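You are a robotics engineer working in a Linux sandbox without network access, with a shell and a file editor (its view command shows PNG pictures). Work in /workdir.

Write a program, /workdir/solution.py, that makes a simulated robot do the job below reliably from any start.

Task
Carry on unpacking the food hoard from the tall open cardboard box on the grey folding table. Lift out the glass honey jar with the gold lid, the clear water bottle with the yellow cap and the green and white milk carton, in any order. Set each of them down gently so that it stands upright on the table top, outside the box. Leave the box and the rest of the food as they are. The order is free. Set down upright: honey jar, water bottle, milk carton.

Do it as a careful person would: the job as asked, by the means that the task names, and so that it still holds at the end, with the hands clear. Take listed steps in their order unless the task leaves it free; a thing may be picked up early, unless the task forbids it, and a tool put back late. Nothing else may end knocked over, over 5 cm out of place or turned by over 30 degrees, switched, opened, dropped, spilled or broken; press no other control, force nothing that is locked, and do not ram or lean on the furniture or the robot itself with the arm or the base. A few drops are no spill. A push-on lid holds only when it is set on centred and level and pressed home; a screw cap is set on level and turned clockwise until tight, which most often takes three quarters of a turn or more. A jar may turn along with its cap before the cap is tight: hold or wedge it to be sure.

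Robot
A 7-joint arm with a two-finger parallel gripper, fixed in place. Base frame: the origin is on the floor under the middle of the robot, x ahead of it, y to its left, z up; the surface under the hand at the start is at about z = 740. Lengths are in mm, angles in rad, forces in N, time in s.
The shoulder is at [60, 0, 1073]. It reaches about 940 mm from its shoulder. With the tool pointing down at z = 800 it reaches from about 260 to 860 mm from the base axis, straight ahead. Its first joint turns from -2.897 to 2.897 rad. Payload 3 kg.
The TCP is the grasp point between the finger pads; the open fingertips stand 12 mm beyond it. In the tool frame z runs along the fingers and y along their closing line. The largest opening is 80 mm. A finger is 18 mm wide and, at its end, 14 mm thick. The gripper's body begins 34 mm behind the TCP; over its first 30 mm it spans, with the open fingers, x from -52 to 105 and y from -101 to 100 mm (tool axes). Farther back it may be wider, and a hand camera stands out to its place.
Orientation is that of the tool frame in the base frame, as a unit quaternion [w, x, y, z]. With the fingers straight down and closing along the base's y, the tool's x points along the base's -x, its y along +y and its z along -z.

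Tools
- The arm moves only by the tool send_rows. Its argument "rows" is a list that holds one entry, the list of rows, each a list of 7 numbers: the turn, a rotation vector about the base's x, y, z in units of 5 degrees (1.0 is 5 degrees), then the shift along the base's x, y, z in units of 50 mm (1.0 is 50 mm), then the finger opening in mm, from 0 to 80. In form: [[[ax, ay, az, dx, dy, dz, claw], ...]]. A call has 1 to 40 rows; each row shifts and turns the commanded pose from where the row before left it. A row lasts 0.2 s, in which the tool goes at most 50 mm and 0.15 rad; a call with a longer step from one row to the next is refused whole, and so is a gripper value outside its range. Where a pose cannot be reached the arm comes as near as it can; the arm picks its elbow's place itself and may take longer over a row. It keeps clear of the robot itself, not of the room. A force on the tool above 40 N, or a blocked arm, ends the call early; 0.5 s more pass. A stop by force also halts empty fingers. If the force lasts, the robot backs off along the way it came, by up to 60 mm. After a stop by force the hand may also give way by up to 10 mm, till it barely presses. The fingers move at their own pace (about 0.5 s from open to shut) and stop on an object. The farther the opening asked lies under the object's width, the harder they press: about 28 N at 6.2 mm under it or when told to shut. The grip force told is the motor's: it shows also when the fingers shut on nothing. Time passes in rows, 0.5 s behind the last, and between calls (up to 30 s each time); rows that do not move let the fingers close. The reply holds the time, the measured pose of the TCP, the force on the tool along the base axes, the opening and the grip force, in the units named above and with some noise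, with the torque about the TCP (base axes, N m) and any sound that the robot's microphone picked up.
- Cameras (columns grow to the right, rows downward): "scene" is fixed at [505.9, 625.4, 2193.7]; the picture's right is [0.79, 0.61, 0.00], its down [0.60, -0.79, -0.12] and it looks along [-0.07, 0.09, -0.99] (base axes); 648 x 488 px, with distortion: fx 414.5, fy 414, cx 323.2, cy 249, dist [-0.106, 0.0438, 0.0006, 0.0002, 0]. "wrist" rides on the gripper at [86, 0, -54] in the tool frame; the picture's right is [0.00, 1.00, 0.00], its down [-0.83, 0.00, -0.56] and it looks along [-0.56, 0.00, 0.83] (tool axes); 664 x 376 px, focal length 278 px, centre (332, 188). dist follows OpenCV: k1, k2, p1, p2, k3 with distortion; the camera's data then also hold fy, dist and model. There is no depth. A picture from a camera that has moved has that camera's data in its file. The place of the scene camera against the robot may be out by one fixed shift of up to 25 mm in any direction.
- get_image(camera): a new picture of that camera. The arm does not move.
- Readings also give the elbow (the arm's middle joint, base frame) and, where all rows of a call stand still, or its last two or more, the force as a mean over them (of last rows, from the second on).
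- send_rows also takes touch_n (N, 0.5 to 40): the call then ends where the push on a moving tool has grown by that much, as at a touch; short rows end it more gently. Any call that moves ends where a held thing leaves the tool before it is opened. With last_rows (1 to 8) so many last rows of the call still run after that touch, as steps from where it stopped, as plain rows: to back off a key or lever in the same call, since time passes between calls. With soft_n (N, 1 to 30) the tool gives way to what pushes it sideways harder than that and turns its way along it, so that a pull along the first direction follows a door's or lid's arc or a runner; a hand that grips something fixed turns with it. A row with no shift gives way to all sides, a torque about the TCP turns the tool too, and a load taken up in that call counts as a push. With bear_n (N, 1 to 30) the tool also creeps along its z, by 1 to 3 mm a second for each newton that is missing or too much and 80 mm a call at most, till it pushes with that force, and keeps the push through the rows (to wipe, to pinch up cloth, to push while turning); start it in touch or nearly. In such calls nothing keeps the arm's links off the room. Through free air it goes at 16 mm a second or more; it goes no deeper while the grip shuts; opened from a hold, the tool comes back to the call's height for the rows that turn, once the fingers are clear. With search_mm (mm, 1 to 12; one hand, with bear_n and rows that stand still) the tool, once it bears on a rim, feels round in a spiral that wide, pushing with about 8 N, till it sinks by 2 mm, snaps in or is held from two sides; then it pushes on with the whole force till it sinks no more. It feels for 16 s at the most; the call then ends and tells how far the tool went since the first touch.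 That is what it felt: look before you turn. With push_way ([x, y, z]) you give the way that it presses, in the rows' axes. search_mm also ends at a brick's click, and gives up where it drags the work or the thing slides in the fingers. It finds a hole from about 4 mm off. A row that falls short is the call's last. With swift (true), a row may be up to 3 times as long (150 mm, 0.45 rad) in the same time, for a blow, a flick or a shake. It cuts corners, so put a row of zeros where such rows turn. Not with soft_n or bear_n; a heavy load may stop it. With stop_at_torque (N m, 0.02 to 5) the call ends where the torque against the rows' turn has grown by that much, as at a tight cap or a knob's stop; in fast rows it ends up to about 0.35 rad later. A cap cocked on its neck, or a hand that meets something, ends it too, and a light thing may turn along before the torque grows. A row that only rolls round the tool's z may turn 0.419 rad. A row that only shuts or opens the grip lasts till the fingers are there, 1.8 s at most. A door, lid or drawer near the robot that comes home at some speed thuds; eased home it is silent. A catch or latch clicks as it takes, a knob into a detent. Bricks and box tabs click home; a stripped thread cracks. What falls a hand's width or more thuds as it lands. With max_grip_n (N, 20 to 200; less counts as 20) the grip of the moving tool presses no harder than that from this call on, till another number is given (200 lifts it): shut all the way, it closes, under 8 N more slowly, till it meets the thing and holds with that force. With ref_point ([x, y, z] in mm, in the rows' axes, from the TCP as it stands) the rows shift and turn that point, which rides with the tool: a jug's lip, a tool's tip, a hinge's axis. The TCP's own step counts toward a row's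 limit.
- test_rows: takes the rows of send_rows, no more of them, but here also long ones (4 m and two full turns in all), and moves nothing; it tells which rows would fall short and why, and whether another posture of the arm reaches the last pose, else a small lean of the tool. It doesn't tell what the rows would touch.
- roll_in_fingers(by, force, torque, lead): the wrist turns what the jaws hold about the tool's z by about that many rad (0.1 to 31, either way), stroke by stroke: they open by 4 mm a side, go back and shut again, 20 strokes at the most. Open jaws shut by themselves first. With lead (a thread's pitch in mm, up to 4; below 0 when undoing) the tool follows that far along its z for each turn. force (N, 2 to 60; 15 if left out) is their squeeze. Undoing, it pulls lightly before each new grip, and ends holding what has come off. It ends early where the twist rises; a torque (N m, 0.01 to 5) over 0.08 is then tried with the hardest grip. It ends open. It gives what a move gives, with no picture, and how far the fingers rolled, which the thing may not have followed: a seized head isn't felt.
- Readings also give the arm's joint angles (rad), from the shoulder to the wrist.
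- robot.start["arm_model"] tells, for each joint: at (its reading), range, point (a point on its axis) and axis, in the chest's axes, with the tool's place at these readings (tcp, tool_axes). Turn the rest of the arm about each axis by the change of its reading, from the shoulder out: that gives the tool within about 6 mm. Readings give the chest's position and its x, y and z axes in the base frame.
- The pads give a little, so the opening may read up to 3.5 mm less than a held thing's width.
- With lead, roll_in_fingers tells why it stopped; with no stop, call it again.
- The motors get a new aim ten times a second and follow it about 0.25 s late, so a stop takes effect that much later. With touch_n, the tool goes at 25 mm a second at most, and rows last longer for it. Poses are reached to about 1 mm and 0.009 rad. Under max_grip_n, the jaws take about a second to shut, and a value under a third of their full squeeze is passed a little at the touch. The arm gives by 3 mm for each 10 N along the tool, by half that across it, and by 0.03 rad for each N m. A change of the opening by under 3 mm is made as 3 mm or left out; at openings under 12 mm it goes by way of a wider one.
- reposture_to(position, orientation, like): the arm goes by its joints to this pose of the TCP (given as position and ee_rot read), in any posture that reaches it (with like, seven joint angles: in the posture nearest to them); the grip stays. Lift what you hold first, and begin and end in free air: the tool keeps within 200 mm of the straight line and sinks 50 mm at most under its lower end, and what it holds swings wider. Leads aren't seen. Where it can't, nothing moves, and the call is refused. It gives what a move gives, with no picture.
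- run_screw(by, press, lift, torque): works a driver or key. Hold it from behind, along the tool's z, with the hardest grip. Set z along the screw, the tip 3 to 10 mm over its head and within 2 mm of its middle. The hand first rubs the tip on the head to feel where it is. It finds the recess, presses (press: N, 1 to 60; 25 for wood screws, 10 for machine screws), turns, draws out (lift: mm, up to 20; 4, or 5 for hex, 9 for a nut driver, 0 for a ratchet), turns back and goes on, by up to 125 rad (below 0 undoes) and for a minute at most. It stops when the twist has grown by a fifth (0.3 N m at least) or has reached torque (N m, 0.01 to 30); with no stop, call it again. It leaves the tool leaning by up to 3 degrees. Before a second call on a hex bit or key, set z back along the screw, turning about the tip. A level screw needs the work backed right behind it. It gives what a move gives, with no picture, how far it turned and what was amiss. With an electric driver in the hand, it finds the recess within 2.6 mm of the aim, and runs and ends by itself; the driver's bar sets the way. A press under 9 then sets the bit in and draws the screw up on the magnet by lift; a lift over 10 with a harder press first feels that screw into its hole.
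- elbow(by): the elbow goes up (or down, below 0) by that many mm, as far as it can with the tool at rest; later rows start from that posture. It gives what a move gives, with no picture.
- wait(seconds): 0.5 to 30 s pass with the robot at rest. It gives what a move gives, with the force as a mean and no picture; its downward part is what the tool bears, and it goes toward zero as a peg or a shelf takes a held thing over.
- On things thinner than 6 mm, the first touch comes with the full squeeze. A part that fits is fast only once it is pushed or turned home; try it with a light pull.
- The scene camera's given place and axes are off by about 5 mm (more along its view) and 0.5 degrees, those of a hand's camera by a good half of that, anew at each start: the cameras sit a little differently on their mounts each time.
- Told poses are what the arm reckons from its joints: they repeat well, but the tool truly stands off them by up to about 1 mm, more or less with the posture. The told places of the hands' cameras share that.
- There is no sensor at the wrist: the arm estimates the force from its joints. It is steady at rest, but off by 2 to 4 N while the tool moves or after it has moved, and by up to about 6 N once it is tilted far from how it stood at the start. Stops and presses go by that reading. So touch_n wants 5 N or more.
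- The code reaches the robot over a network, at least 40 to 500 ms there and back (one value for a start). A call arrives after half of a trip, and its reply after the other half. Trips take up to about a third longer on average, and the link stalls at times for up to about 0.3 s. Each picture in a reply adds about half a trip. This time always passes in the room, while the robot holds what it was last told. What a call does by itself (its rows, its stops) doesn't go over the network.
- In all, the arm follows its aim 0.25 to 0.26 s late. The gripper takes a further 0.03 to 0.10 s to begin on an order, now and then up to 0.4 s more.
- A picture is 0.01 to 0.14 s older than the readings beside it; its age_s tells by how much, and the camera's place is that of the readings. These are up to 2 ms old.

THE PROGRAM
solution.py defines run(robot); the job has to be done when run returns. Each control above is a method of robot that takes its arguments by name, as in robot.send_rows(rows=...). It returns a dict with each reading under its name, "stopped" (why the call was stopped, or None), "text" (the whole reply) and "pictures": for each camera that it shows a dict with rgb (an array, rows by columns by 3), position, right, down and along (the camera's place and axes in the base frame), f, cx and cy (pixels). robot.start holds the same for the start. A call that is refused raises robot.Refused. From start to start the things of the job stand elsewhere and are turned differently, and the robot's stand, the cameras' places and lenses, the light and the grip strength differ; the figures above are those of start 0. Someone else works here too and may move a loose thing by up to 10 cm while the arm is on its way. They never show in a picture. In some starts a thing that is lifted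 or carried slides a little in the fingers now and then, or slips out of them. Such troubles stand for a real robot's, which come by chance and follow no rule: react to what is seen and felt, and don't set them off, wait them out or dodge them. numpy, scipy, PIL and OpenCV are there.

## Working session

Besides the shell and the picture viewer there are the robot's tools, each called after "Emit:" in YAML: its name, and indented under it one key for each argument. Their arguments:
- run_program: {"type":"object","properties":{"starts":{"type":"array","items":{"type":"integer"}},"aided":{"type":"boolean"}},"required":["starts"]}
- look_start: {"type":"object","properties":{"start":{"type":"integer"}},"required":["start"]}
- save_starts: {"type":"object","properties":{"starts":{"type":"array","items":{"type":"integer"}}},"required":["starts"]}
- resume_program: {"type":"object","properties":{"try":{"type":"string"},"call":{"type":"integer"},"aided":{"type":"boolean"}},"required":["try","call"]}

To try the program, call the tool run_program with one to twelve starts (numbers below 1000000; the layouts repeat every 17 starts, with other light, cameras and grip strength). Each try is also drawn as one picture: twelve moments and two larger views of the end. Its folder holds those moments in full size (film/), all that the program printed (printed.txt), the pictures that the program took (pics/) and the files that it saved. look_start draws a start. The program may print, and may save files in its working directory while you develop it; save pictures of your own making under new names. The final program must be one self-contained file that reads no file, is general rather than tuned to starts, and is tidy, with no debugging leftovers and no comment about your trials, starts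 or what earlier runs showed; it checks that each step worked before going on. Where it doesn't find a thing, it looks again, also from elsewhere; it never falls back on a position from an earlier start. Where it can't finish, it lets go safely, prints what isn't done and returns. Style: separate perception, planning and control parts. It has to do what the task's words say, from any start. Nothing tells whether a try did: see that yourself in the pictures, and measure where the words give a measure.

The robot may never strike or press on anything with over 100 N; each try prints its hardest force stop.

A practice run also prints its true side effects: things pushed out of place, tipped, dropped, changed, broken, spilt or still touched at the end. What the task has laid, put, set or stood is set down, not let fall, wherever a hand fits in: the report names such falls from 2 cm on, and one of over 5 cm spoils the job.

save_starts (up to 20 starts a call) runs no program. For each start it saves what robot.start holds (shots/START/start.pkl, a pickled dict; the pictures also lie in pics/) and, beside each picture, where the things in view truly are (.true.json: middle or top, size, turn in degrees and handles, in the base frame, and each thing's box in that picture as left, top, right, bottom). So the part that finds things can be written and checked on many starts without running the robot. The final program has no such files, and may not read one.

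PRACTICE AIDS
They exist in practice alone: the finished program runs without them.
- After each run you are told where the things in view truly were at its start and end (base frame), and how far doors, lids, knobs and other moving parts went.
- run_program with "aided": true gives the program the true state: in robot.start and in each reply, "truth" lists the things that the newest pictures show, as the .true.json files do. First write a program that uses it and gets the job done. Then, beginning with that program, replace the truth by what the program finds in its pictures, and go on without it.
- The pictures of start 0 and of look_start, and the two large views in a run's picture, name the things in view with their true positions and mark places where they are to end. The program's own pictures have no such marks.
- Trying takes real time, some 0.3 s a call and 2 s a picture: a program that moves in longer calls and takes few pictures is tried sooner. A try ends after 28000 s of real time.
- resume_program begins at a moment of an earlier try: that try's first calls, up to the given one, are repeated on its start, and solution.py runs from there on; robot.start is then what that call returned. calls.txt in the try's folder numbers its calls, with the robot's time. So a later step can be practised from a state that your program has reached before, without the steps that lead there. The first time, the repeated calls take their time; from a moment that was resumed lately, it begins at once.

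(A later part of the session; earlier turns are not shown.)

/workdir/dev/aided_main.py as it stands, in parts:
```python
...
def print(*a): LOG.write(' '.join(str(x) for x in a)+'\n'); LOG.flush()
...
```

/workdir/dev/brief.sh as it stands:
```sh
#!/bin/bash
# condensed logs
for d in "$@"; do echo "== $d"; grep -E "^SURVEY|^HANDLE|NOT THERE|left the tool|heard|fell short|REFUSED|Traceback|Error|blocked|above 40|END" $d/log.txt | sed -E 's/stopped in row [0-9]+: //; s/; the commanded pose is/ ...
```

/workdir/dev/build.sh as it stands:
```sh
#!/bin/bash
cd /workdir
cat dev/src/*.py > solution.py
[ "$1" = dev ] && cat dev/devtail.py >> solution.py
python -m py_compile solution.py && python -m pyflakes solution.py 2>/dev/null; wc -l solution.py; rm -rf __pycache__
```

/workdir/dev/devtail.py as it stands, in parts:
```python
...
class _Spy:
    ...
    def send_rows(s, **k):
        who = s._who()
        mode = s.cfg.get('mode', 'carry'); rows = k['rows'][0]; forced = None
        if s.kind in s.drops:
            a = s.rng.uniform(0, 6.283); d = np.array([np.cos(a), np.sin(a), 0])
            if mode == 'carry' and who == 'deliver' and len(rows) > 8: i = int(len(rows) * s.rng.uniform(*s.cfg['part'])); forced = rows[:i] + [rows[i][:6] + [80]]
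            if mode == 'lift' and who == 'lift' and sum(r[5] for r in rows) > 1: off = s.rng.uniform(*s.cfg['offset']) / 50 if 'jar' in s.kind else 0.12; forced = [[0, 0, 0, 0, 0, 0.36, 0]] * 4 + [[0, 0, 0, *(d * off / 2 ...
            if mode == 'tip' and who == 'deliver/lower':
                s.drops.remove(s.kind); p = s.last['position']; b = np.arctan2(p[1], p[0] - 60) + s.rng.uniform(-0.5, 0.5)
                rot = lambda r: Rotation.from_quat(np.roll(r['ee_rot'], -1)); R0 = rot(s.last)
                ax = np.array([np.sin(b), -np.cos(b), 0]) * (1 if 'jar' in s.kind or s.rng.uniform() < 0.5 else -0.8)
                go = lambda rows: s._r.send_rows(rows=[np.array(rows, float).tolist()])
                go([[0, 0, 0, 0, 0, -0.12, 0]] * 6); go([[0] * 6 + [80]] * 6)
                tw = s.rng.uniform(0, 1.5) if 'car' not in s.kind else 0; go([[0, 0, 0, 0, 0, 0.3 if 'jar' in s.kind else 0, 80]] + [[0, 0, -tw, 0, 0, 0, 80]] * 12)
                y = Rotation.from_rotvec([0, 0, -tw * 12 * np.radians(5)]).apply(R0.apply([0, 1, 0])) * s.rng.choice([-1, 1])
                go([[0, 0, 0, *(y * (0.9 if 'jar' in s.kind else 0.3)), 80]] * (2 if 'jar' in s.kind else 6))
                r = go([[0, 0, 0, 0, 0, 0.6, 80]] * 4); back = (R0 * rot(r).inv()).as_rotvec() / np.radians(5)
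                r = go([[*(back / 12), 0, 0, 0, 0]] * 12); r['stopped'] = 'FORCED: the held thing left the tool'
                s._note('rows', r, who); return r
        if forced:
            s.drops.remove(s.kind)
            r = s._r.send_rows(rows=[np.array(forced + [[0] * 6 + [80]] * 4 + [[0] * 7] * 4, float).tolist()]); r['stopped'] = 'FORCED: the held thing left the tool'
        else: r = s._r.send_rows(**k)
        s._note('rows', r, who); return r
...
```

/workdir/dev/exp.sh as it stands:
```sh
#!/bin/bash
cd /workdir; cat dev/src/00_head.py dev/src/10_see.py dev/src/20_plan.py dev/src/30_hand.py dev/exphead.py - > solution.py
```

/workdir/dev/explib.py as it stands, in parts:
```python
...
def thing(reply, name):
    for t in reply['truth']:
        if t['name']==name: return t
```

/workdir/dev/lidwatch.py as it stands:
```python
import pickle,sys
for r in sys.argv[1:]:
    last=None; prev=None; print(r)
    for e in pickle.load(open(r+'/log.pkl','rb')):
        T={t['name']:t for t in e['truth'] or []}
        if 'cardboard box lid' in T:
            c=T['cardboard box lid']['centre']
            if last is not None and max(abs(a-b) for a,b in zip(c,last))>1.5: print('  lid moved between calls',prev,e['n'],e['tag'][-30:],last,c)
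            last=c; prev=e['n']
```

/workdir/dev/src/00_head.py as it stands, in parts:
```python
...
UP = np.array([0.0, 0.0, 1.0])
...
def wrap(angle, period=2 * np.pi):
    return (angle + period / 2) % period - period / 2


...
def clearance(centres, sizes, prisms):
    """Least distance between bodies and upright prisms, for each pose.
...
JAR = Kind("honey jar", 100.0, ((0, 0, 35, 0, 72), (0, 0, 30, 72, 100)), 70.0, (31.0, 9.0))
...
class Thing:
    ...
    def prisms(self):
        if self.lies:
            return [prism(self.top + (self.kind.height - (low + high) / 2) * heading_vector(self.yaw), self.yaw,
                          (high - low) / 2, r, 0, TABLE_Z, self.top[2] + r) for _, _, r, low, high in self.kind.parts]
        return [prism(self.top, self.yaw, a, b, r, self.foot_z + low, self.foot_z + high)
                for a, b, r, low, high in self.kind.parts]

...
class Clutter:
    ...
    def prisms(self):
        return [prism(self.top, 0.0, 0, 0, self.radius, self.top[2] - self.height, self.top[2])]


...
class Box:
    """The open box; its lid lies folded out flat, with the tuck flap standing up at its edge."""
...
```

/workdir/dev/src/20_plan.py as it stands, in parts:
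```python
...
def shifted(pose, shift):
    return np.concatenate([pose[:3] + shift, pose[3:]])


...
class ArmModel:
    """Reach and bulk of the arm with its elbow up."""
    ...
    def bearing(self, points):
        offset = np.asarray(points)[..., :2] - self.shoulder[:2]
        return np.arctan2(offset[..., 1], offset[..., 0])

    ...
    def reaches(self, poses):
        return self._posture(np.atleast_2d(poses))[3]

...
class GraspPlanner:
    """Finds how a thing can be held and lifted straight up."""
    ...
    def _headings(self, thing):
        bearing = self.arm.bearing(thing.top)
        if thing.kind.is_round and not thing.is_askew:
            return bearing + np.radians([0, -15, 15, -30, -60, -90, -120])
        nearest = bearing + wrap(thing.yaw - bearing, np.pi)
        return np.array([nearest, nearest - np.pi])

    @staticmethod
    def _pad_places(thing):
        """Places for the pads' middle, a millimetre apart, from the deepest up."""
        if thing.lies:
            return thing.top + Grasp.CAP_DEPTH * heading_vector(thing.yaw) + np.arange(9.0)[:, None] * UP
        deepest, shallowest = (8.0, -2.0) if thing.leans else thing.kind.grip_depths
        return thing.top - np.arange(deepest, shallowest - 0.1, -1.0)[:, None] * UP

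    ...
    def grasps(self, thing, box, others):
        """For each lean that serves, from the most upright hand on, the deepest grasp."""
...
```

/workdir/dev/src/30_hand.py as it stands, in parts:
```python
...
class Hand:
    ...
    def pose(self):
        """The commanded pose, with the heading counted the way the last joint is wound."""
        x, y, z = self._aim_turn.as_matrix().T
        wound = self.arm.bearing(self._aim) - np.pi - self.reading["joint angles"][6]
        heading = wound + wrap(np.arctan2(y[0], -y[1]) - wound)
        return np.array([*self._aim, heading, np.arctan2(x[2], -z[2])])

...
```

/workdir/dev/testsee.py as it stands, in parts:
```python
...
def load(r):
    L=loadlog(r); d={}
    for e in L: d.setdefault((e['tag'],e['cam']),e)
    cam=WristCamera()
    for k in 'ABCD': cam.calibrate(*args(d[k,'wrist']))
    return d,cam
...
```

```bash
cd /workdir; dev/brief.sh runs/038_start*; grep -B3 -A6 "passed its limit" runs/038_start0/log.txt | cut -c1-330
```

```text
== runs/038_start0
SURVEY t26 ('in', ['jar [-0.8  0.3 -1.9]', 'bot [-0.2  0.3 -0.6]', 'car [ 0.7 -0.4 -0.2]'], 'out', [], 3, 'lamp', 0)
HANDLE honey jar [ 518.2  479.3 1033.1] h -15 lean 0 open 80.0 short 0.0 rim False place [280. 640. 812.] merit 49
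  29 deliver/lower rows t67 [273.8, 732.3, 965.8] o 0.0 g 21.3 F [1.0, -0.6, -0.8] q3 0.2  jar rel [  -1  -11 -178] foot 740 tilt 0 FORCED: the held thing left the tool
SURVEY t90 ('in', ['bot [ 0.   0.4 -0.5]', 'car [ 0.9 -0.4 -0.2]'], 'out', ['jar [-0.4  0.1  0. ]'], 3, 'lamp', 0)
HANDLE honey jar [272.6 721.1 812. ] h 0 lean 0 open 80.0 short 0.0 rim False place [160. 740. 812.] merit 53
SURVEY t145 ('in', ['bot [-0.1  0.4 -0.5]', 'car [ 0.8 -0.5 -0.4]'], 'out', ['jar [-0.2  0.8  0. ]'], 3, 'lamp', 0)
HANDLE water bottle [ 615.7  410.2 1049.5] h 0 lean 5 open 42.0 short 0.0 rim False place [300. 700. 937.] merit 47
  81 deliver/lower rows t182 [319.4, 758.9, 959.0] o 30.2 g 28.3 F [0.5, -1.6, -0.2] q3 0.1  bot rel [   6    8 -111] foot 739 tilt 3 FORCED: the held thing left the tool
SURVEY t214 ('in', ['car [ 0.8 -0.6 -0.5]'], 'out', ['jar [-0.2  0.5  0. ]', 'bot [-0.5 -0.  -0. ]'], 3, 'lamp', 0)
HANDLE-EASE milk carton [ 636.8  332.4 1042.5] h 15 lean 0 open 80.0 short 14.0 rim True place [280. 600. 917.] merit 44
SURVEY t254 ('in', ['car [ 0.9 -0.1 -0.7]'], 'out', ['jar [-0.   0.2  0. ]', 'bot [-0.8 -0.9 -0. ]'], 3, 'lamp', 0)
HANDLE milk carton [ 624.9  344.9 1029.3] h 14 lean 0 open 80.0 short 1.0 rim False place [280. 600. 917.] merit 44
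SURVEY t304 ('in', [], 'out', ['jar [0.2 0.1 0. ]', 'bot [-0.9 -1.2 -0. ]', 'car [-0.4 -1.2 -0. ]'], 3, 'lamp', 0)
END t 303.5
== runs/038_start10
SURVEY t28 ('in', ['jar [ 1.8  1.3 -1. ]', 'bot [ 1.2  0.6 -0.6]', 'car [ 1.   0.3 -0.3]'], 'out', [], 3, 'lamp', 2)
HANDLE honey jar [ 656.8   91.3 1034. ] h 0 lean 0 open 80.0 short 0.0 rim False place [680. 400. 812.] merit 49
  29 deliver/lower rows t72 [590.3, 410.9, 947.8] o 0.0 g 27.1 F [-1.5, -2.7, -1.5] q3 0.2  jar rel [  10   -3 -160] foot 740 tilt 0 FORCED: the held thing left the tool
SURVEY t98 ('in', ['bot [ 1.   0.8 -0.1]', 'car [0.8 0.8 0.5]'], 'out', ['jar [1.5 1.7 0. ]'], 3, 'lamp', 2)
HANDLE honey jar [601.5 409.7 812. ] h 0 lean 0 open 80.0 short 0.0 rim False place [700. 440. 812.] merit 48
SURVEY t154 ('in', ['bot [ 1.3  0.7 -0.4]', 'car [ 1.1  0.2 -0.4]'], 'out', ['jar [ 2.2  2.1 -0. ]'], 3, 'lamp', 2)
HANDLE water bottle [ 676.3  -26.3 1049.6] h 0 lean 0 open 42.0 short 0.0 rim False place [780. 300. 937.] merit 48
  81 deliver/lower rows t190 [762.7, 387.6, 949.8] o 0.0 g 27.2 F [0.4, -0.6, -1.1] q3 0.1  FORCED: the held thing left the tool
SURVEY t218 ('in', ['car [ 1.   0.3 -0.4]'], 'out', ['jar [ 1.6  1.  -0. ]', 'bot LIES [2.  4.9 1. ] yaw 264'], 3, 'lamp', 2)
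HANDLE-EASE milk carton [ 636.   -95.7 1043.6] h 9 lean 0 open 80.0 short 15.0 rim True place [500. 400. 917.] merit 43
SURVEY t268 ('in', ['car [0.8 0.5 0.4]'], 'out', ['jar [ 1.8  1.5 -0. ]', 'bot LIES [2.3 5.  1. ] yaw 264'], 3, 'lamp', 2)
HANDLE milk carton [ 636.8  -80.5 1030.4] h 8 lean 0 open 72.0 short 1.0 rim False place [500. 400. 917.] merit 43
SURVEY t334 ('in', [], 'out', ['jar [ 1.6  1.3 -0. ]', 'bot LIES [1.  4.6 1. ] yaw 264', 'car [-0.7  0.8  0. ]'], 3, 'lamp', 2)
SURVEY t359 ('in', [], 'out', ['jar [ 1.8  2.2 -0. ]', 'bot LIES [1.9 4.7 1. ] yaw 264', 'car [-1.   0.8  0. ]'], 3, 'lamp', 2)
END t 358.6
== runs/038_start2
SURVEY t32 ('in', ['jar [-1.5  0.1 -0.2]', 'bot [-1.8  0.4 -0.4]', 'car [ 0.3  0.1 -0.9]'], 'out', [], 3, 'lamp', 0)
HANDLE honey jar [ -13.6  736.8 1034.8] h -15 lean 5 open 80.0 short 0.0 rim False place [-340.  620.  812.] merit 49
  27 lift rows t54 [-13.5, 736.2, 1118.3] o 0.0 g 25.5 F [-0.7, -0.9, -0.2] q3 0.1  jar rel [   2    1 -107] foot 963 tilt 0 the held thing left the tool 
SURVEY t73 ('in', ['jar [-1.6 -1.   0. ]', 'bot [-1.8  0.1 -0.3]', 'car [ 0.1 -0.  -0.5]'], 'out', [], 3, 'lamp', 0)
HANDLE honey jar [ -12.6  736.  1035. ] h -15 lean 0 open 80.0 short 0.0 rim False place [-340.  620.  812.] merit 50
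  49 deliver rows t99 [-83.3, 711.6, 1135.8] o 58.7 g 32.8 F [0.9, -0.7, -4.3] q3 0.1  jar rel [  3   1 -52] foot 1034 tilt 3 the held thing left the tool 
  51 deliver/lower rows t119 [-399.8, 660.3, 939.7] o 0.0 g 25.2 F [-1.0, -0.4, 0.0] q3 0.1  jar rel [   8   -2 -152] foot 740 tilt 0 FORCED: the held thing left the tool
SURVEY t145 ('in', ['bot [-1.6  0.2 -0.6]', 'car [ 0.5  0.1 -1. ]'], 'out', ['jar [-1.4 -1.7 -0. ]'], 3, 'lamp', 0)
HANDLE honey jar [-393.3  656.   812. ] h 0 lean 5 open 80.0 short 0.0 rim False place [-420.  500.  812.] merit 50
SURVEY t209 ('in', ['bot [-1.8  0.1 -0.1]', 'car [ 0.2 -0.1 -0.4]'], 'out', ['jar [-3.1 -0.6  0. ]'], 3, 'lamp', 0)
HANDLE water bottle [ 103.2  756.  1051.7] h 0 lean 20 open 42.0 short 2.0 rim False place [-320.   620.   938.8] merit 39
  101 deliver/lower rows t249 [-381.1, 683.4, 960.8] o 0.0 g 25.4 F [-1.3, 0.7, 1.3] q3 0.3  FORCED: the held thing left the tool
SURVEY t283 ('in', ['car [ 0.3  0.3 -0.6]'], 'out', ['jar [-2.9 -1.4 -0. ]', 'bot LIES [-11.3  -0.7   0. ] yaw 312'], 3, 'lamp', 0)
HANDLE-EASE milk carton [ 173.3  716.5 1044.3] h 9 lean 15 open 80.0 short 16.0 rim True place [-220.  460.  919.] merit 37
SURVEY t336 ('in', ['car [-0.8 -0.6 -0.4]'], 'out', ['jar [-3.2 -0.9 -0. ]', 'bot LIES [-11.5  -0.8   0. ] yaw 312'], 3, 'lamp', 0)
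HANDLE milk carton [ 158.2  717.8 1031.5] h 8 lean 10 open 72.0 short 3.0 rim False place [-220.  460.  919.] merit 37
SURVEY t408 ('in', [], 'out', ['jar [-3.2 -0.8  0. ]', 'bot LIES [-11.2  -0.9   0. ] yaw 312', 'car [-1.5 -0.9 -0. ]'], 3, 'lamp', 0)
SURVEY t432 ('in', [], 'out', ['jar [-3.2 -1.2  0. ]', 'bot LIES [-11.1  -0.7   0. ] yaw 312', 'car [-1.4 -1.  -0. ]'], 3, 'lamp', 0)
END t 431.9
== runs/038_start8
SURVEY t31 ('in', ['jar [0.8 0.3 0. ]', 'bot [1.4 0.2 0. ]', 'car [ 0.9 -0.7 -0.1]'], 'out', [], 3, 'lamp', 0)
HANDLE honey jar [ 438.8  560.3 1035. ] h -30 lean 0 open 80.0 short 0.0 rim False place [160. 740. 812.] merit 49
  29 deliver/lower rows t74 [211.9, 788.8, 937.8] o 0.0 g 21.6 F [0.0, -0.6, -1.4] q3 0.1  jar rel [  -9   -8 -150] foot 740 tilt 0 FORCED: the held thing left the tool
SURVEY t96 ('in', ['bot [1.3 0.3 0.4]', 'car [ 0.7 -0.4  0.3]'], 'out', ['jar [ 2.8  1.4 -0. ]'], 3, 'lamp', 0)
HANDLE honey jar [205.7 782.2 812. ] h 0 lean 5 open 80.0 short 0.0 rim False place [100. 500. 812.] merit 44
SURVEY t172 ('in', ['bot [ 1.4  0.5 -0.2]', 'car [ 1.1 -0.6 -0.6]'], 'out', ['jar [ 0.9  2.  -0. ]'], 3, 'lamp', 0)
HANDLE water bottle [ 535.2  491.3 1049.8] h 0 lean 5 open 42.0 short 0.0 rim False place [240. 720. 937.] merit 48
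  77 deliver/lower rows t210 [175.7, 657.8, 1058.7] o 0.0 g 23.3 F [-0.8, 0.4, 0.1] q3 0.1  FORCED: the held thing left the tool
SURVEY t236 ('in', ['car [ 0.8 -0.6 -0.2]'], 'out', ['jar [ 1.1  2.  -0. ]', 'bot [ 0.7  0.6 -0. ]'], 3, 'lamp', 0)
HANDLE water bottle [262.7 696.6 937. ] h 0 lean 0 open 55.0 short 0.0 rim False place [100. 700. 937.] merit 51
SURVEY t285 ('in', ['car [ 1.  -0.6 -0.4]'], 'out', ['jar [ 1.6  2.2 -0. ]', 'bot [ 2.2  2.  -0. ]'], 3, 'lamp', 0)
HANDLE-EASE milk carton [ 556.   413.4 1042.6] h 5 lean 0 open 80.0 short 14.0 rim True place [260. 740. 917.] merit 46
SURVEY t324 ('in', ['car [ 0.4 -1.  -0.1]'], 'out', ['jar [ 1.1  1.8 -0. ]', 'bot [ 2.1  1.8 -0. ]'], 3, 'lamp', 0)
HANDLE milk carton [ 545.4  425.  1029.9] h 3 lean 0 open 72.0 short 1.0 rim False place [260. 740. 917.] merit 46
SURVEY t378 ('in', [], 'out', ['jar [ 1.2  2.2 -0. ]', 'bot [ 1.9  1.9 -0. ]', 'car [ 1.8 -0.7  0. ]'], 3, 'lamp', 0)
END t 378.2
```

```bash
cd /workdir; python - <<'E'
from dev.sub import sub
sub('dev/devtail.py',[
(""".apply(R0.apply([0, 1, 0])) * s.rng.choice([-1, 1])
""",""".apply(R0.apply([0, 1, 0])); y = -y * np.sign(y[0] * (p[0] - 60) + y[1] * p[1])
"""),
("(2 if 'jar' in s.kind else 6))","(2 if 'jar' in s.kind else 8))"),
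])
E
echo '{"kinds":["water bottle"],"n":1,"mode":"tip","offset":[25,45],"part":[0.4,0.8]}' > dev/drop.json; dev/build.sh dev
```

```text
1609 solution.py
```

Emit:
run_program:
  starts: [10,8,2,4]
  aided: true

```text
start 10: the program ran to its end; ended at 363 s after 184 calls; force stops 0; side effects: honey tipped; honey was dropped, not set down; picture: runs/039_start10/film.png
truly, at the start (base frame, mm): honey jar middle [655.0, 90.0, 1011.0], turned 180.0 degrees; folding table top [890.0, 155.0, 740.0], turned 180.0 degrees; water bottle middle [675.0, -27.0, 960.0], turned 180.0 degrees; long life milk carton middle [635.0, -96.0, 955.0], turned 180.0 degrees; tuck flap middle [435.0, 27.0, 1047.0], turned to 3.0 degrees (shut 0.0, open 90.0); cardboard box lid middle [508.0, 20.0, 1029.0], turned to 180.1 degrees (shut 0.0, open 180.0); lid middle [635.0, -96.0, 1054.0], turned 180.0 degrees; lid middle [675.0, -27.0, 1063.0], turned 180.0 degrees; lid middle [655.0, 90.0, 1056.0], turned 180.0 degrees; locking tab middle [736.0, 13.0, 1001.0], turned to -0.0 degrees (shut 0.0, open 90.0); locking tongue middle [748.0, 13.0, 1017.0], turned to -6.0 degrees (shut 0.0, open 60.0)
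truly, at the end (base frame, mm): honey jar middle [794.0, 231.0, 775.0], turned 9.0 degrees; folding table top [890.0, 155.0, 740.0], turned 180.0 degrees; water bottle middle [540.0, 423.0, 846.0], turned -134.0 degrees; long life milk carton middle [700.0, 380.0, 841.0], turned 166.0 degrees; lid middle [700.0, 380.0, 941.0], turned 166.0 degrees; locking tongue middle [748.0, 13.0, 1017.0], turned to -6.0 degrees (shut 0.0, open 60.0); locking tab middle [736.0, 13.0, 1001.0], turned to -0.0 degrees (shut 0.0, open 90.0); can of kidney beans middle [662.0, 91.0, 908.0], turned -70.0 degrees; lid middle [540.0, 423.0, 950.0], turned -134.0 degrees; cardboard box lid middle [508.0, 20.0, 1028.0], turned to 180.7 degrees (shut 0.0, open 180.0); tuck flap middle [435.0, 27.0, 1046.0], turned to 3.0 degrees (shut 0.0, open 90.0); lid middle [787.0, 274.0, 775.0], turned 9.0 degrees; tall cardboard box middle [650.0, 15.0, 885.0], turned 180.0 degrees; trail meal pouch middle [650.0, 33.0, 838.0], turned 180.0 degrees
truly, parts that move: tuck flap turns from 0 (shut) to 90 (open) degrees: 3 at the start, 3 to 3 on the way, 3 at the end; cardboard box lid turns from 0 (shut) to 180 (open) degrees: 180.1 at the start, 180.1 to 180.7 on the way, 180.7 at the end; locking tab turns from 0 (shut) to 90 (open) degrees: -0 at the start, -0 to -0 on the way, -0 at the end; locking tongue turns from 0 (shut) to 60 (open) degrees: -6 at the start, -6 to -6 on the way, -6 at the end
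The honey jar slipped out of the fingers; looking for it.
The water bottle slipped out of the fingers; looking for it.
Not done: not seen upright on the table: honey jar.

start 8: the program ran to its end; ended at 298 s after 148 calls; force stops 0; side effects: none; picture: runs/039_start8/film.png
truly, at the start (base frame, mm): honey jar middle [438.0, 560.0, 1011.0], turned -135.0 degrees; folding table top [555.0, 774.0, 740.0], turned -135.0 degrees; water bottle middle [534.0, 491.0, 960.0], turned -135.0 degrees; long life milk carton middle [555.0, 414.0, 955.0], turned -135.0 degrees; tuck flap middle [326.0, 360.0, 1047.0], turned to 3.0 degrees (shut 0.0, open 90.0); cardboard box lid middle [383.0, 406.0, 1029.0], turned to 180.1 degrees (shut 0.0, open 180.0); lid middle [438.0, 560.0, 1056.0], turned -135.0 degrees; lid middle [555.0, 414.0, 1054.0], turned -135.0 degrees; lid middle [534.0, 491.0, 1063.0], turned -135.0 degrees
truly, at the end (base frame, mm): honey jar middle [158.0, 740.0, 788.0], turned -124.0 degrees; folding table top [555.0, 774.0, 740.0], turned -135.0 degrees; water bottle middle [259.0, 823.0, 846.0], turned -144.0 degrees; long life milk carton middle [78.0, 580.0, 841.0], turned -137.0 degrees; cardboard box lid middle [383.0, 406.0, 1028.0], turned to 180.4 degrees (shut 0.0, open 180.0); locking tongue middle [558.0, 571.0, 1017.0], turned to -6.0 degrees (shut 0.0, open 60.0); locking tab middle [549.0, 562.0, 1001.0], turned to -0.1 degrees (shut 0.0, open 90.0); tuck flap middle [326.0, 359.0, 1046.0], turned to 3.0 degrees (shut 0.0, open 90.0); can of kidney beans middle [441.0, 565.0, 908.0], turned -25.0 degrees; tall cardboard box middle [487.0, 503.0, 885.0], turned -135.0 degrees; trail meal pouch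 middle [474.0, 516.0, 838.0], turned -135.0 degrees; can of tomatoes middle [555.0, 414.0, 798.0], turned -135.0 degrees; can of tomatoes middle [534.0, 492.0, 798.0], turned -135.0 degrees; can of kidney beans middle [441.0, 565.0, 798.0], turned -95.0 degrees
truly, parts that move: tuck flap turns from 0 (shut) to 90 (open) degrees: 3 at the start, 3 to 3 on the way, 3 at the end; cardboard box lid turns from 0 (shut) to 180 (open) degrees: 180.1 at the start, 180.1 to 180.4 on the way, 180.4 at the end; locking tongue turns from 0 (shut) to 60 (open) degrees: -6 at the start, -6 to -6 on the way, -6 at the end; locking tab turns from 0 (shut) to 90 (open) degrees: -0 at the start, -0.1 to -0 on the way, -0.1 at the end
The water bottle slipped out of the fingers; looking for it.
Done: the honey jar, the water bottle and the milk carton stand on the table.

start 2: the program ran to its end; ended at 487 s after 241 calls; force stops 0; side effects: water tipped; picture: runs/039_start2/film.png
truly, at the start (base frame, mm): honey jar middle [-12.0, 737.0, 1011.0], turned -90.0 degrees; folding table top [-155.0, 890.0, 740.0], turned -90.0 degrees; water bottle middle [105.0, 757.0, 960.0], turned -90.0 degrees; long life milk carton middle [173.0, 717.0, 955.0], turned -90.0 degrees; tuck flap middle [51.0, 517.0, 1047.0], turned to 3.0 degrees (shut 0.0, open 90.0); cardboard box lid middle [58.0, 590.0, 1029.0], turned to 180.1 degrees (shut 0.0, open 180.0); lid middle [173.0, 717.0, 1054.0], turned -90.0 degrees; lid middle [105.0, 757.0, 1063.0], turned -90.0 degrees; lid middle [-12.0, 737.0, 1056.0], turned -90.0 degrees; locking tongue middle [65.0, 830.0, 1017.0], turned to -6.0 degrees (shut 0.0, open 60.0); locking tab middle [65.0, 818.0, 1001.0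], turned to -0.0 degrees (shut 0.0, open 90.0); can of kidney beans middle [-13.0, 743.0, 908.0], turned 20.0 degrees
truly, at the end (base frame, mm): honey jar middle [-341.0, 621.0, 788.0], turned -93.0 degrees; folding table top [-155.0, 890.0, 740.0], turned -90.0 degrees; water bottle middle [-316.0, 428.0, 772.0], turned 73.0 degrees; long life milk carton middle [-281.0, 781.0, 841.0], turned -67.0 degrees; tuck flap middle [51.0, 517.0, 1047.0], turned to 3.0 degrees (shut 0.0, open 90.0); cardboard box lid middle [58.0, 590.0, 1028.0], turned to 180.4 degrees (shut 0.0, open 180.0)
truly, parts that move: tuck flap turns from 0 (shut) to 90 (open) degrees: 3 at the start, 3 to 3 on the way, 3 at the end; cardboard box lid turns from 0 (shut) to 180 (open) degrees: 180.1 at the start, 180.1 to 180.4 on the way, 180.4 at the end; locking tongue turns from 0 (shut) to 60 (open) degrees: -6 at the start, -6 to -6 on the way, -6 at the end; locking tab turns from 0 (shut) to 90 (open) degrees: -0 at the start, -0.1 to -0 on the way, -0.1 at the end
The water bottle slipped out of the fingers; looking for it.
The water bottle was not gripped; looking again.
The water bottle was not gripped; looking again.
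The water bottle was not gripped; looking again.
The water bottle was not gripped; looking again.
Not done: not seen upright on the table: water bottle.

start 4: the program ran to its end; ended at 320 s after 140 calls; force stops 0; side effects: water tipped; picture: runs/039_start4/film.png
truly, at the start (base frame, mm): honey jar middle [406.0, 592.0, 1011.0], turned -135.0 degrees; folding table top [555.0, 774.0, 740.0], turned -135.0 degrees; water bottle middle [503.0, 523.0, 960.0], turned -135.0 degrees; long life milk carton middle [523.0, 446.0, 955.0], turned -135.0 degrees; tuck flap middle [295.0, 391.0, 1047.0], turned to 3.0 degrees (shut 0.0, open 90.0); cardboard box lid middle [351.0, 438.0, 1029.0], turned to 180.1 degrees (shut 0.0, open 180.0); lid middle [406.0, 592.0, 1056.0], turned -135.0 degrees
truly, at the end (base frame, mm): honey jar middle [100.0, 721.0, 788.0], turned -108.0 degrees; folding table top [555.0, 774.0, 740.0], turned -135.0 degrees; water bottle middle [144.0, 538.0, 771.0], turned -161.0 degrees; long life milk carton middle [261.0, 781.0, 841.0], turned -149.0 degrees; tuck flap middle [299.0, 396.0, 1075.0], turned to 2.7 degrees (shut 0.0, open 90.0); cardboard box lid middle [352.0, 439.0, 1042.0], turned to 168.7 degrees (shut 0.0, open 180.0); lid middle [261.0, 782.0, 941.0], turned -149.0 degrees; can of kidney beans middle [409.0, 597.0, 908.0], turned -25.0 degrees; lid middle [100.0, 721.0, 832.0], turned -108.0 degrees; lid middle [180.0, 441.0, 770.0], turned -161.0 degrees; locking tab middle [517.0, 594.0, 1001.0], turned to -0.1 degrees (shut 0.0, open 90.0); locking tongue middle [526.0, 603.0, 1017.0], turned to -6.0 degrees (shut 0.0, open 60.0)
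truly, parts that move: tuck flap turns from 0 (shut) to 90 (open) degrees: 3 at the start, 2.7 to 3 on the way, 2.7 at the end; cardboard box lid turns from 0 (shut) to 180 (open) degrees: 180.1 at the start, 167.7 to 180.1 on the way, 168.7 at the end; locking tongue turns from 0 (shut) to 60 (open) degrees: -6 at the start, -6 to -6 on the way, -6 at the end; locking tab turns from 0 (shut) to 90 (open) degrees: -0 at the start, -0.1 to -0 on the way, -0.1 at the end
The water bottle slipped out of the fingers; looking for it.
Not done: not seen upright on the table: water bottle.
```

```bash
cd /workdir; dev/brief.sh runs/039_start*; python dev/lidwatch.py runs/039_start4;  grep -A8 "HANDLE water" runs/039_start2/log.txt | tail -22| cut -c1-250; grep -A12 "HANDLE honey" runs/039_start10/log.txt | cut -c1-250
```

```text
== runs/039_start10
SURVEY t26 ('in', ['jar [ 1.6  0.8 -0.5]', 'bot [ 1.4  0.6 -0.6]', 'car [ 1.1  0.3 -0.4]'], 'out', [], 3, 'lamp', 2)
HANDLE honey jar [ 656.6   90.8 1034.5] h -30 lean 0 open 80.0 short 0.0 rim False place [680. 400. 812.] merit 50
  28 deliver rows t52 [669.3, 249.5, 1136.0] o 0.0 g 19.4 F [-1.0, -0.2, 0.1] q3 0.3  the held thing left the tool  heard: thud
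SURVEY t77 ('in', ['bot [ 1.3  0.5 -1. ]', 'car [ 0.9  0.2 -0.5]'], 'out', ['jar LIES [-0.2  4.2  0. ] yaw 282'], 3, 'lamp', 2)
HANDLE water bottle [ 676.3  -26.5 1049. ] h 0 lean 0 open 42.0 short 0.0 rim False place [540. 420. 937.] merit 46
  55 deliver/lower rows t121 [420.1, 416.2, 1059.3] o 0.0 g 27.1 F [-0.6, -0.1, -1.0] q3 0.0  FORCED: the held thing left the tool
SURVEY t155 ('in', ['car [ 1.   0.3 -0.4]'], 'out', ['jar LIES [0.7 3.6 0. ] yaw 276', 'bot LIES [-1.1  3.9  1. ] yaw 348'], 3, 'lamp', 2)
HANDLE water bottle [312.5 481.5 775. ] h -74 lean 0 open 55.0 short 0.0 rim False place [540. 420. 946.] merit 49
SURVEY t226 ('in', ['car [ 0.9  0.2 -1. ]'], 'out', ['jar LIES [0.7 4.6 0. ] yaw 276', 'bot [ 1.5  1.4 -0. ]'], 3, 'lamp', 2)
HANDLE-EASE milk carton [ 635.9  -95.8 1043. ] h 9 lean 0 open 80.0 short 15.0 rim True place [700. 380. 917.] merit 46
SURVEY t277 ('in', ['car [ 0.4 -0.   0.2]'], 'out', ['jar LIES [0.8 4.6 0. ] yaw 276', 'bot [ 2.1  1.9 -0. ]'], 3, 'lamp', 2)
HANDLE milk carton [ 635.4  -79.  1030.2] h 8 lean 0 open 80.0 short 1.0 rim False place [700. 380. 917.] merit 46
SURVEY t340 ('in', [], 'out', ['jar LIES [0.6 3.3 0. ] yaw 276', 'bot [ 1.8  1.9 -0. ]', 'car [ 1.1  1.1 -0. ]'], 3, 'lamp', 2)
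SURVEY t363 ('in', [], 'out', ['jar LIES [-0.   4.2  0. ] yaw 282', 'bot [ 1.8  1.7 -0. ]', 'car [ 1.2  1.  -0. ]'], 3, 'lamp', 2)
END t 363.2
== runs/039_start2
SURVEY t31 ('in', ['jar [-1.9  0.  -1.1]', 'bot [-2.   0.3 -0.6]', 'car [ 0.1 -0.  -1.1]'], 'out', [], 3, 'lamp', 0)
HANDLE honey jar [ -14.   736.8 1033.9] h -15 lean 5 open 80.0 short 0.0 rim False place [-340.  620.  812.] merit 49
SURVEY t95 ('in', ['bot [-1.7  0.3 -0.8]', 'car [ 0.3  0.  -1.2]'], 'out', ['jar [-0.7 -1.9 -0. ]'], 3, 'lamp', 0)
HANDLE water bottle [ 103.3  756.3 1051. ] h 0 lean 20 open 42.0 short 2.0 rim False place [-420.   480.   938.8] merit 35
  54 deliver/lower rows t137 [-301.7, 464.8, 1060.6] o 0.0 g 25.6 F [-2.0, -0.9, 2.1] q3 1.6  bot rel [ -14  -37 -289] foot 736 tilt 90 FORCED: the held thing left the tool
SURVEY t172 ('in', ['car [ 0.3  0.  -0.8]'], 'out', ['jar [-1.2 -1.6 -0. ]', 'bot LIES [-8.2  3.1  0. ] yaw 162'], 3, 'lamp', 0)
HANDLE water bottle [-234.3  401.9  775. ] h -144 lean 0 open 55.0 short 0.0 rim False place [-420.  480.  946.] merit 49
SURVEY t214 ('in', ['car [ 0.2  0.1 -0.8]'], 'out', ['jar [-1.1 -1.6 -0. ]', 'bot LIES [-8.2  3.2  0. ] yaw 162'], 3, 'lamp', 0)
HANDLE water bottle [-234.3  402.   775. ] h -144 lean 0 open 55.0 short 0.0 rim False place [-420.  480.  946.] merit 49
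SURVEY t255 ('in', ['car [ 0.1 -0.2 -0.9]'], 'out', ['jar [-0.5 -1.6 -0. ]', 'bot LIES [-8.1  3.1  0. ] yaw 162'], 3, 'lamp', 0)
HANDLE water bottle [-234.2  401.9  775. ] h -144 lean 0 open 55.0 short 0.0 rim False place [-420.  480.  946.] merit 49
SURVEY t296 ('in', ['car [ 0.  -0.1 -0.6]'], 'out', ['jar [-0.8 -1.7 -0. ]', 'bot LIES [-8.1  3.2  0. ] yaw 162'], 3, 'lamp', 0)
HANDLE water bottle [-234.2  402.   775. ] h -144 lean 0 open 55.0 short 0.0 rim False place [-420.  480.  946.] merit 49
SURVEY t339 ('in', ['car [ 0.  0. -1.]'], 'out', ['jar [-1.  -1.5 -0. ]', 'bot LIES [-8.2  3.2  0. ] yaw 162'], 3, 'lamp', 0)
HANDLE-EASE milk carton [ 173.   716.2 1043.9] h 9 lean 15 open 80.0 short 16.0 rim True place [-280.   780.   916.8] merit 20
SURVEY t392 ('in', ['car [-0.2 -0.2 -1.2]'], 'out', ['jar [-1.  -1.5 -0. ]', 'bot LIES [-8.2  3.3  0. ] yaw 162'], 3, 'lamp', 0)
HANDLE milk carton [ 157.8  715.8 1028.6] h 8 lean 20 open 72.0 short 1.0 rim False place [-280.   780.   916.8] merit 20
SURVEY t459 ('in', [], 'out', ['jar [-1.  -1.5 -0. ]', 'bot LIES [-8.2  3.2  0. ] yaw 162', 'car [-0.9 -0.7  0. ]'], 3, 'lamp', 0)
SURVEY t487 ('in', [], 'out', ['jar [-1.2 -1.6 -0. ]', 'bot LIES [-8.2  2.9  0. ] yaw 162', 'car [-0.9 -0.7  0. ]'], 3, 'lamp', 0)
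END t 486.8
== runs/039_start4
SURVEY t30 ('in', ['jar [-0.8 -0.4  1.4]', 'bot [-1.2  0.7  0.3]', 'car [-0.5 -0.   0.5]'], 'out', [], 2, 'lamp', 0)
HANDLE water bottle [ 501.6  523.5 1050.3] h 0 lean 5 open 42.0 short 0.0 rim False place [120. 680. 937.] merit 46
  27 deliver/lower rows t76 [159.6, 565.8, 1058.6] o 0.0 g 28.1 F [0.4, 0.1, 0.9] q3 0.2  bot rel [ -16  -28 -288] foot 731 tilt 90 FORCED: the held thing left the tool
SURVEY t105 ('in', ['jar [-1.  -0.   0.5]', 'car [-0.4 -0.3  0.6]'], 'out', ['bot LIES [ 0.7 -2.2  1. ] yaw 108'], 2, 'lamp', 0)
HANDLE honey jar [ 405.   592.  1035.5] h 0 lean 0 open 80.0 short 0.0 rim False place [100. 720. 812.] merit 38
SURVEY t174 ('in', ['car [-0.4 -0.1  0.5]'], 'out', ['jar [-0.1 -0.7 -0. ]', 'bot LIES [ 0.6 -2.   1. ] yaw 108'], 2, 'lamp', 0)
HANDLE-EASE milk carton [ 522.6  445.9 1043.5] h 1 lean 0 open 80.0 short 14.0 rim True place [260. 780. 919.] merit 32
SURVEY t227 ('in', ['car [-0.6 -0.2  0.7]'], 'out', ['jar [ 0.2 -0.7 -0. ]', 'bot LIES [ 0.7 -2.   1. ] yaw 108'], 2, 'lamp', 0)
HANDLE milk carton [ 512.   456.5 1032.6] h 0 lean 10 open 72.0 short 3.0 rim False place [260. 780. 919.] merit 30
SURVEY t292 ('in', [], 'out', ['jar [-0.  -0.5 -0. ]', 'bot LIES [ 0.3 -2.2  1. ] yaw 108', 'car [-3.3 -0.4  0. ]'], 2, 'lamp', 0)
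SURVEY t319 ('in', [], 'out', ['jar [-0.1 -0.6 -0. ]', 'bot LIES [ 0.5 -2.1  1. ] yaw 108', 'car [-3.4 -0.5  0. ]'], 2, 'lamp', 0)
END t 319.4
== runs/039_start8
SURVEY t30 ('in', ['jar [0.7 0.1 0.3]', 'bot [1.2 0.4 0.6]', 'car [ 0.7 -0.3  0.3]'], 'out', [], 3, 'lamp', 0)
HANDLE honey jar [ 438.7  560.1 1035.3] h -30 lean 0 open 80.0 short 0.0 rim False place [160. 740. 812.] merit 49
SURVEY t91 ('in', ['bot [ 1.4  0.2 -0.1]', 'car [ 0.9 -0.7 -0.2]'], 'out', ['jar [ 2.4  1.9 -0. ]'], 3, 'lamp', 0)
HANDLE water bottle [ 535.2  491.  1049.9] h 0 lean 5 open 42.0 short 0.0 rim False place [300. 760. 937.] merit 45
  53 deliver/lower rows t130 [278.5, 641.9, 1059.6] o 0.0 g 24.0 F [-0.8, -0.1, -0.9] q3 0.2  FORCED: the held thing left the tool
SURVEY t155 ('in', ['car [ 1.1 -0.8 -0.2]'], 'out', ['jar [ 2.2  0.7 -0. ]', 'bot [ 1.7  0.2 -0. ]'], 3, 'lamp', 0)
HANDLE water bottle [339.6 755.2 936.8] h 15 lean 20 open 55.0 short 0.0 rim False place [260.  820.  936.8] merit 47
SURVEY t204 ('in', ['car [0.6 0.  0.7]'], 'out', ['jar [2.1 1.3 0. ]', 'bot [ 1.8  0.2 -0. ]'], 3, 'lamp', 0)
HANDLE-EASE milk carton [ 555.6  414.  1042.7] h 5 lean 0 open 80.0 short 13.0 rim True place [ 80. 580. 917.] merit 43
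SURVEY t245 ('in', ['car [ 0.3 -1.   0.3]'], 'out', ['jar [ 1.9  1.  -0. ]', 'bot [ 1.8  0.8 -0. ]'], 3, 'lamp', 0)
HANDLE milk carton [ 545.3  424.  1030.3] h 3 lean 0 open 72.0 short 1.0 rim False place [ 80. 580. 917.] merit 43
SURVEY t297 ('in', [], 'out', ['jar [ 2.2  1.6 -0. ]', 'bot [ 1.9 -0.  -0. ]', 'car [ 1.6  1.3 -0. ]'], 3, 'lamp', 0)
END t 297.2
runs/039_start4
  lid moved between calls 20 32 urvey/survey_table/table_views [351.0, 438.0, 1029.0] [352.0, 439.0, 1042.0]
  76 let_go rows t184 [-155.2, 395.0, 1150.1] o 79.6 g 0.2 F [0.2, -1.0, 0.5] q3 -0.6  
  77 let_go rows t185 [-154.9, 394.8, 1159.8] o 79.6 g 0.1 F [0.4, -1.4, 0.5] q3 -0.6  
SURVEY t214 ('in', ['car [ 0.2  0.1 -0.8]'], 'out', ['jar [-1.1 -1.6 -0. ]', 'bot LIES [-8.2  3.2  0. ] yaw 162'], 3, 'lamp', 0)
HANDLE water bottle [-234.3  402.   775. ] h -144 lean 0 open 55.0 short 0.0 rim False place [-420.  480.  946.] merit 49
  96 take rows t224 [-159.6, 396.1, 1148.1] o 54.7 g 0.1 F [-0.4, 0.2, 1.4] q3 -0.6  
  97 let_go rows t225 [-159.6, 396.2, 1148.0] o 79.6 g 0.0 F [-0.8, 0.4, 1.2] q3 -0.6  
  98 let_go rows t227 [-159.4, 396.3, 1170.9] o 79.6 g 0.0 F [0.0, -1.0, -0.7] q3 -0.6  
SURVEY t255 ('in', ['car [ 0.1 -0.2 -0.9]'], 'out', ['jar [-0.5 -1.6 -0. ]', 'bot LIES [-8.1  3.1  0. ] yaw 162'], 3, 'lamp', 0)
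HANDLE water bottle [-234.2  401.9  775. ] h -144 lean 0 open 55.0 short 0.0 rim False place [-420.  480.  946.] merit 49
  117 take rows t265 [-154.4, 395.0, 1150.1] o 54.7 g 0.2 F [0.2, -0.8, -0.3] q3 -0.6  
  118 let_go rows t267 [-154.2, 395.0, 1150.1] o 79.6 g 0.1 F [0.3, -0.8, -0.1] q3 -0.6  
  119 let_go rows t269 [-154.0, 394.3, 1192.6] o 79.6 g 0.1 F [0.3, -0.9, 0.2] q3 -0.6  
SURVEY t296 ('in', ['car [ 0.  -0.1 -0.6]'], 'out', ['jar [-0.8 -1.7 -0. ]', 'bot LIES [-8.1  3.2  0. ] yaw 162'], 3, 'lamp', 0)
HANDLE water bottle [-234.2  402.   775. ] h -144 lean 0 open 55.0 short 0.0 rim False place [-420.  480.  946.] merit 49
  137 take rows t307 [-156.7, 395.3, 1149.9] o 54.7 g 0.0 F [1.2, -1.0, 0.4] q3 -0.6  
  138 let_go rows t309 [-156.5, 395.4, 1149.9] o 79.6 g 0.1 F [1.3, -0.7, 0.2] q3 -0.6  
  139 let_go rows t310 [-156.4, 395.1, 1158.2] o 79.6 g 0.0 F [-0.3, -0.7, -0.4] q3 -0.6  
SURVEY t339 ('in', ['car [ 0.  0. -1.]'], 'out', ['jar [-1.  -1.5 -0. ]', 'bot LIES [-8.2  3.2  0. ] yaw 162'], 3, 'lamp', 0)
HANDLE-EASE milk carton [ 173.   716.2 1043.9] h 9 lean 15 open 80.0 short 16.0 rim True place [-280.   780.   916.8] merit 20
  158 take rows t346 [173.1, 717.5, 1113.7] o 79.6 g 0.1 F [-1.1, 0.2, 1.4] q3 -0.1  car rel [   0    0 -159] foot 853 tilt 0 
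  160 take rows t348 [172.8, 716.7, 1091.9] o 79.6 g 0.3 F [-1.1, 0.0, 1.8] q3 -0.1  car rel [   0    0 -137] foot 853 tilt 0 
  161 take rows t353 [173.0, 716.7, 1043.5] o 79.6 g 0.0 F [-1.1, 0.1, 2.5] q3 -0.1  car rel [  0   0 -88] foot 853 tilt 0 
HANDLE honey jar [ 656.6   90.8 1034.5] h -30 lean 0 open 80.0 short 0.0 rim False place [680. 400. 812.] merit 50
  21 take rows t39 [657.0, 91.3, 1104.9] o 80.0 g 0.1 F [-0.5, -0.7, -0.4] q3 0.2  jar rel [ -2  -1 -94] foot 963 tilt 0 
  23 take rows t41 [657.7, 90.4, 1082.9] o 80.0 g 0.0 F [-1.6, -1.7, 0.2] q3 0.2  jar rel [ -3   0 -72] foot 963 tilt 0 
  24 take rows t45 [656.7, 90.8, 1033.9] o 80.0 g 0.0 F [0.3, -1.6, 0.4] q3 0.2  jar rel [ -2  -1 -23] foot 963 tilt 0 
  25 take rows t47 [656.6, 90.6, 1033.9] o 68.8 g 35.4 F [0.2, -1.7, 0.2] q3 0.2  jar rel [ -1   0 -23] foot 963 tilt 0 
  26 lift rows t48 [657.0, 90.9, 1045.5] o 68.8 g 34.6 F [-0.2, -1.2, -7.1] q3 0.2  jar rel [ -1   0 -22] foot 975 tilt 0 
  27 lift rows t50 [657.0, 90.7, 1136.6] o 68.8 g 34.8 F [-0.6, -0.1, -7.7] q3 0.2  jar rel [ -1   0 -23] foot 1066 tilt 0 
  28 deliver rows t52 [669.3, 249.5, 1136.0] o 0.0 g 19.4 F [-1.0, -0.2, 0.1] q3 0.3  stopped in row 7: the held thing left the tool; the commanded pose is  heard: thud
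  29 let_go rows t54 [669.4, 249.3, 1136.1] o 80.0 g 0.0 F [-0.7, -0.5, 0.0] q3 0.3  
  30 let_go rows t57 [669.4, 248.3, 1205.7] o 80.0 g 0.0 F [-0.2, -1.9, 0.2] q3 0.3  
SURVEY t77 ('in', ['bot [ 1.3  0.5 -1. ]', 'car [ 0.9  0.2 -0.5]'], 'out', ['jar LIES [-0.2  4.2  0. ] yaw 282'], 3, 'lamp', 2)
HANDLE water bottle [ 676.3  -26.5 1049. ] h 0 lean 0 open 42.0 short 0.0 rim False place [540. 420. 937.] merit 46
  47 take rows t88 [676.2, -26.3, 1118.8] o 41.9 g 0.1 F [0.0, -0.1, -1.9] q3 -0.2  bot rel [  -1   -1 -159] foot 853 tilt 0 
```

```bash
cd /workdir; cat dev/replay.py | head -60; cat > /tmp/t.py <<'E'
import sys,pickle,numpy as np
sys.path.insert(0,'/workdir')
src=''.join(open('/workdir/dev/src/'+f).read() for f in ['00_head.py','10_see.py','20_plan.py','30_hand.py','40_main.py'])
exec(src)
np.set_printoptions(suppress=True,precision=1)
st=pickle.load(open('/workdir/shots/10/start.pkl','rb'))
arm=ArmModel(st); print(arm.upper,arm.fore,arm.tool_length,arm.wrist_offset,arm.ranges)
box=Box(np.array([650,15,1030.]),np.pi)
t=Thing(JAR,np.array([786,286,775.]),np.radians(276),lies=True)
G=GraspPlanner(arm)
for h in G._headings(t):
  for lean in G.LEANS[:4]:
    p=np.array([*G._pad_places(t)[0],h,lean])
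    print(np.degrees(h-arm.bearing(p)),np.degrees(lean),arm.reaches(p),arm.clearance(p,box.prisms(20.),80.), arm.reaches(shifted(p,100*UP)))
E
python /tmp/t.py
```

```text
import sys, time, glob
sys.path.insert(0,'dev')
from data import *
exec(''.join(open(f).read() for f in sorted(glob.glob('dev/src/*.py'))+['dev/truthstub.py']))
np.set_printoptions(suppress=True, precision=1, linewidth=200)
def args(e):
    w,x,y,z=e['ee_rot']; return e['pic'],np.array(e['position']),Rotation.from_quat([x,y,z,w]),e['opening']
class Run:
    def __init__(s,r):
        s.L=loadlog(r)
        for e in s.L: e['tag']=e['tag'].removeprefix('survey/').removeprefix('survey_table/')
        s.cam=WristCamera(); s.name=r
        for e in [e for e in s.L if e['cam']=='wrist' and e['opening']>78][:3]: s.cam.calibrate(*args(e))
        n=int(r.split('start')[-1]); s.start=pickle.load(open(f'shots/{n%17}/start.pkl','rb')); s.arm=ArmModel(s.start)
        s.rounds=[]; prev=None
        for e in s.L:
            if e['tag']=='table_views' and prev!='table_views': s.rounds.append([])
            if s.rounds: s.rounds[-1].append(e)
            prev=e['tag']
    def view(s,e): return s.cam.view(*args(e)) if e['cam']=='wrist' else View(e['pic'])
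    def scene(s,i):
        R=s.rounds[i]; bv=[s.view(e) for e in R if e['tag'].startswith('survey_box') and e['cam']=='wrist'][:3]
        rough,_=match_box(bv[0],Grid(bv[0].position,400,8)); box=refine_box(rough,bv)
        tv=[s.view(e) for e in R if e['tag']=='table_views']
        for v in tv: v.hide(box.corners(0))
        return box,bv,tv
def showmap(tm,box,things=(),pts=()):
    im=np.dstack([np.clip(tm.room*2.5+40*(tm.room>0),0,255)]*3).astype(np.uint8)
    q=lambda p:tuple(np.rint((np.array(p[:2])-tm.grid.xy[0,0])/tm.grid.cell).astype(int).tolist())
    for P in box.prisms()+[p for t in things for p in t.prisms()]:
        x,y,yaw,a,b,r,_,_=P; c=[np.array([x,y])+u*(a+r)*heading_vector(yaw)[:2]+v*(b+r)*heading_vector(yaw+np.pi/2)[:2] for u,v in ((1,1),(1,-1),(-1,-1),(-1,1))]
        cv2.polylines(im,[np.array([q(p) for p in c])],True,(255,160,0))
    cv2.circle(im,q([60,0]),3,(255,0,0),-1)
    for p in pts: cv2.circle(im,q(p),2,(255,0,255),-1)
    return im[::-1].copy()
326.6110837066005 392.7725423193429 207.02366 87.98281033760712 [[-2.9  2.9]
 [-1.7  1.7]
 [-2.9  2.9]
 [ 0.1  3. ]
 [-2.9  2.9]
 [-0.6  3.1]
 [-3.6  2.1]]
75.50074119295591 0.0 [False] [-inf] [False]
75.50074119295591 5.0 [False] [-inf] [False]
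75.50074119295591 10.0 [False] [-inf] [False]
75.50074119295591 14.999999999999998 [False] [-inf] [False]
-104.49925880704409 0.0 [ True] [-37.5] [ True]
-104.49925880704409 5.0 [ True] [-30.3] [ True]
-104.49925880704409 10.0 [ True] [-20.8] [ True]
-104.49925880704409 14.999999999999998 [False] [-inf] [ True]
```

```bash
cd /workdir; python - <<'E'
from dev.sub import sub
sub('dev/src/20_plan.py',[
('''        nearest = bearing + wrap(thing.yaw - bearing, np.pi)
        return np.array([nearest, nearest - np.pi])
''','''        nearest = bearing + wrap(thing.yaw - bearing, np.pi)
        return nearest + np.radians([0, -180, -360, -15, -165, -195, -345] if thing.is_askew else [0, -180])
'''),
])
E
echo '{"kinds":["water bottle","honey jar","milk carton"],"n":1,"mode":"carry","offset":[25,45],"part":[0.3,0.8]}' > dev/drop.json; dev/build.sh dev
cat >> /tmp/t.py <<'E'
for g in G.grasps(t,box,[]): print(g.pose, np.degrees(g.pose[3]-arm.bearing(g.pose)), g.shortfall)
E
python /tmp/t.py | tail -4
```

```text
1609 solution.py
-269.4992588070441 0.0 [ True] [-37.5] [ True]
-269.4992588070441 5.0 [ True] [-45.1] [ True]
-269.4992588070441 10.0 [ True] [-59.] [ True]
-269.4992588070441 14.999999999999998 [ True] [-72.8] [ True]
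```

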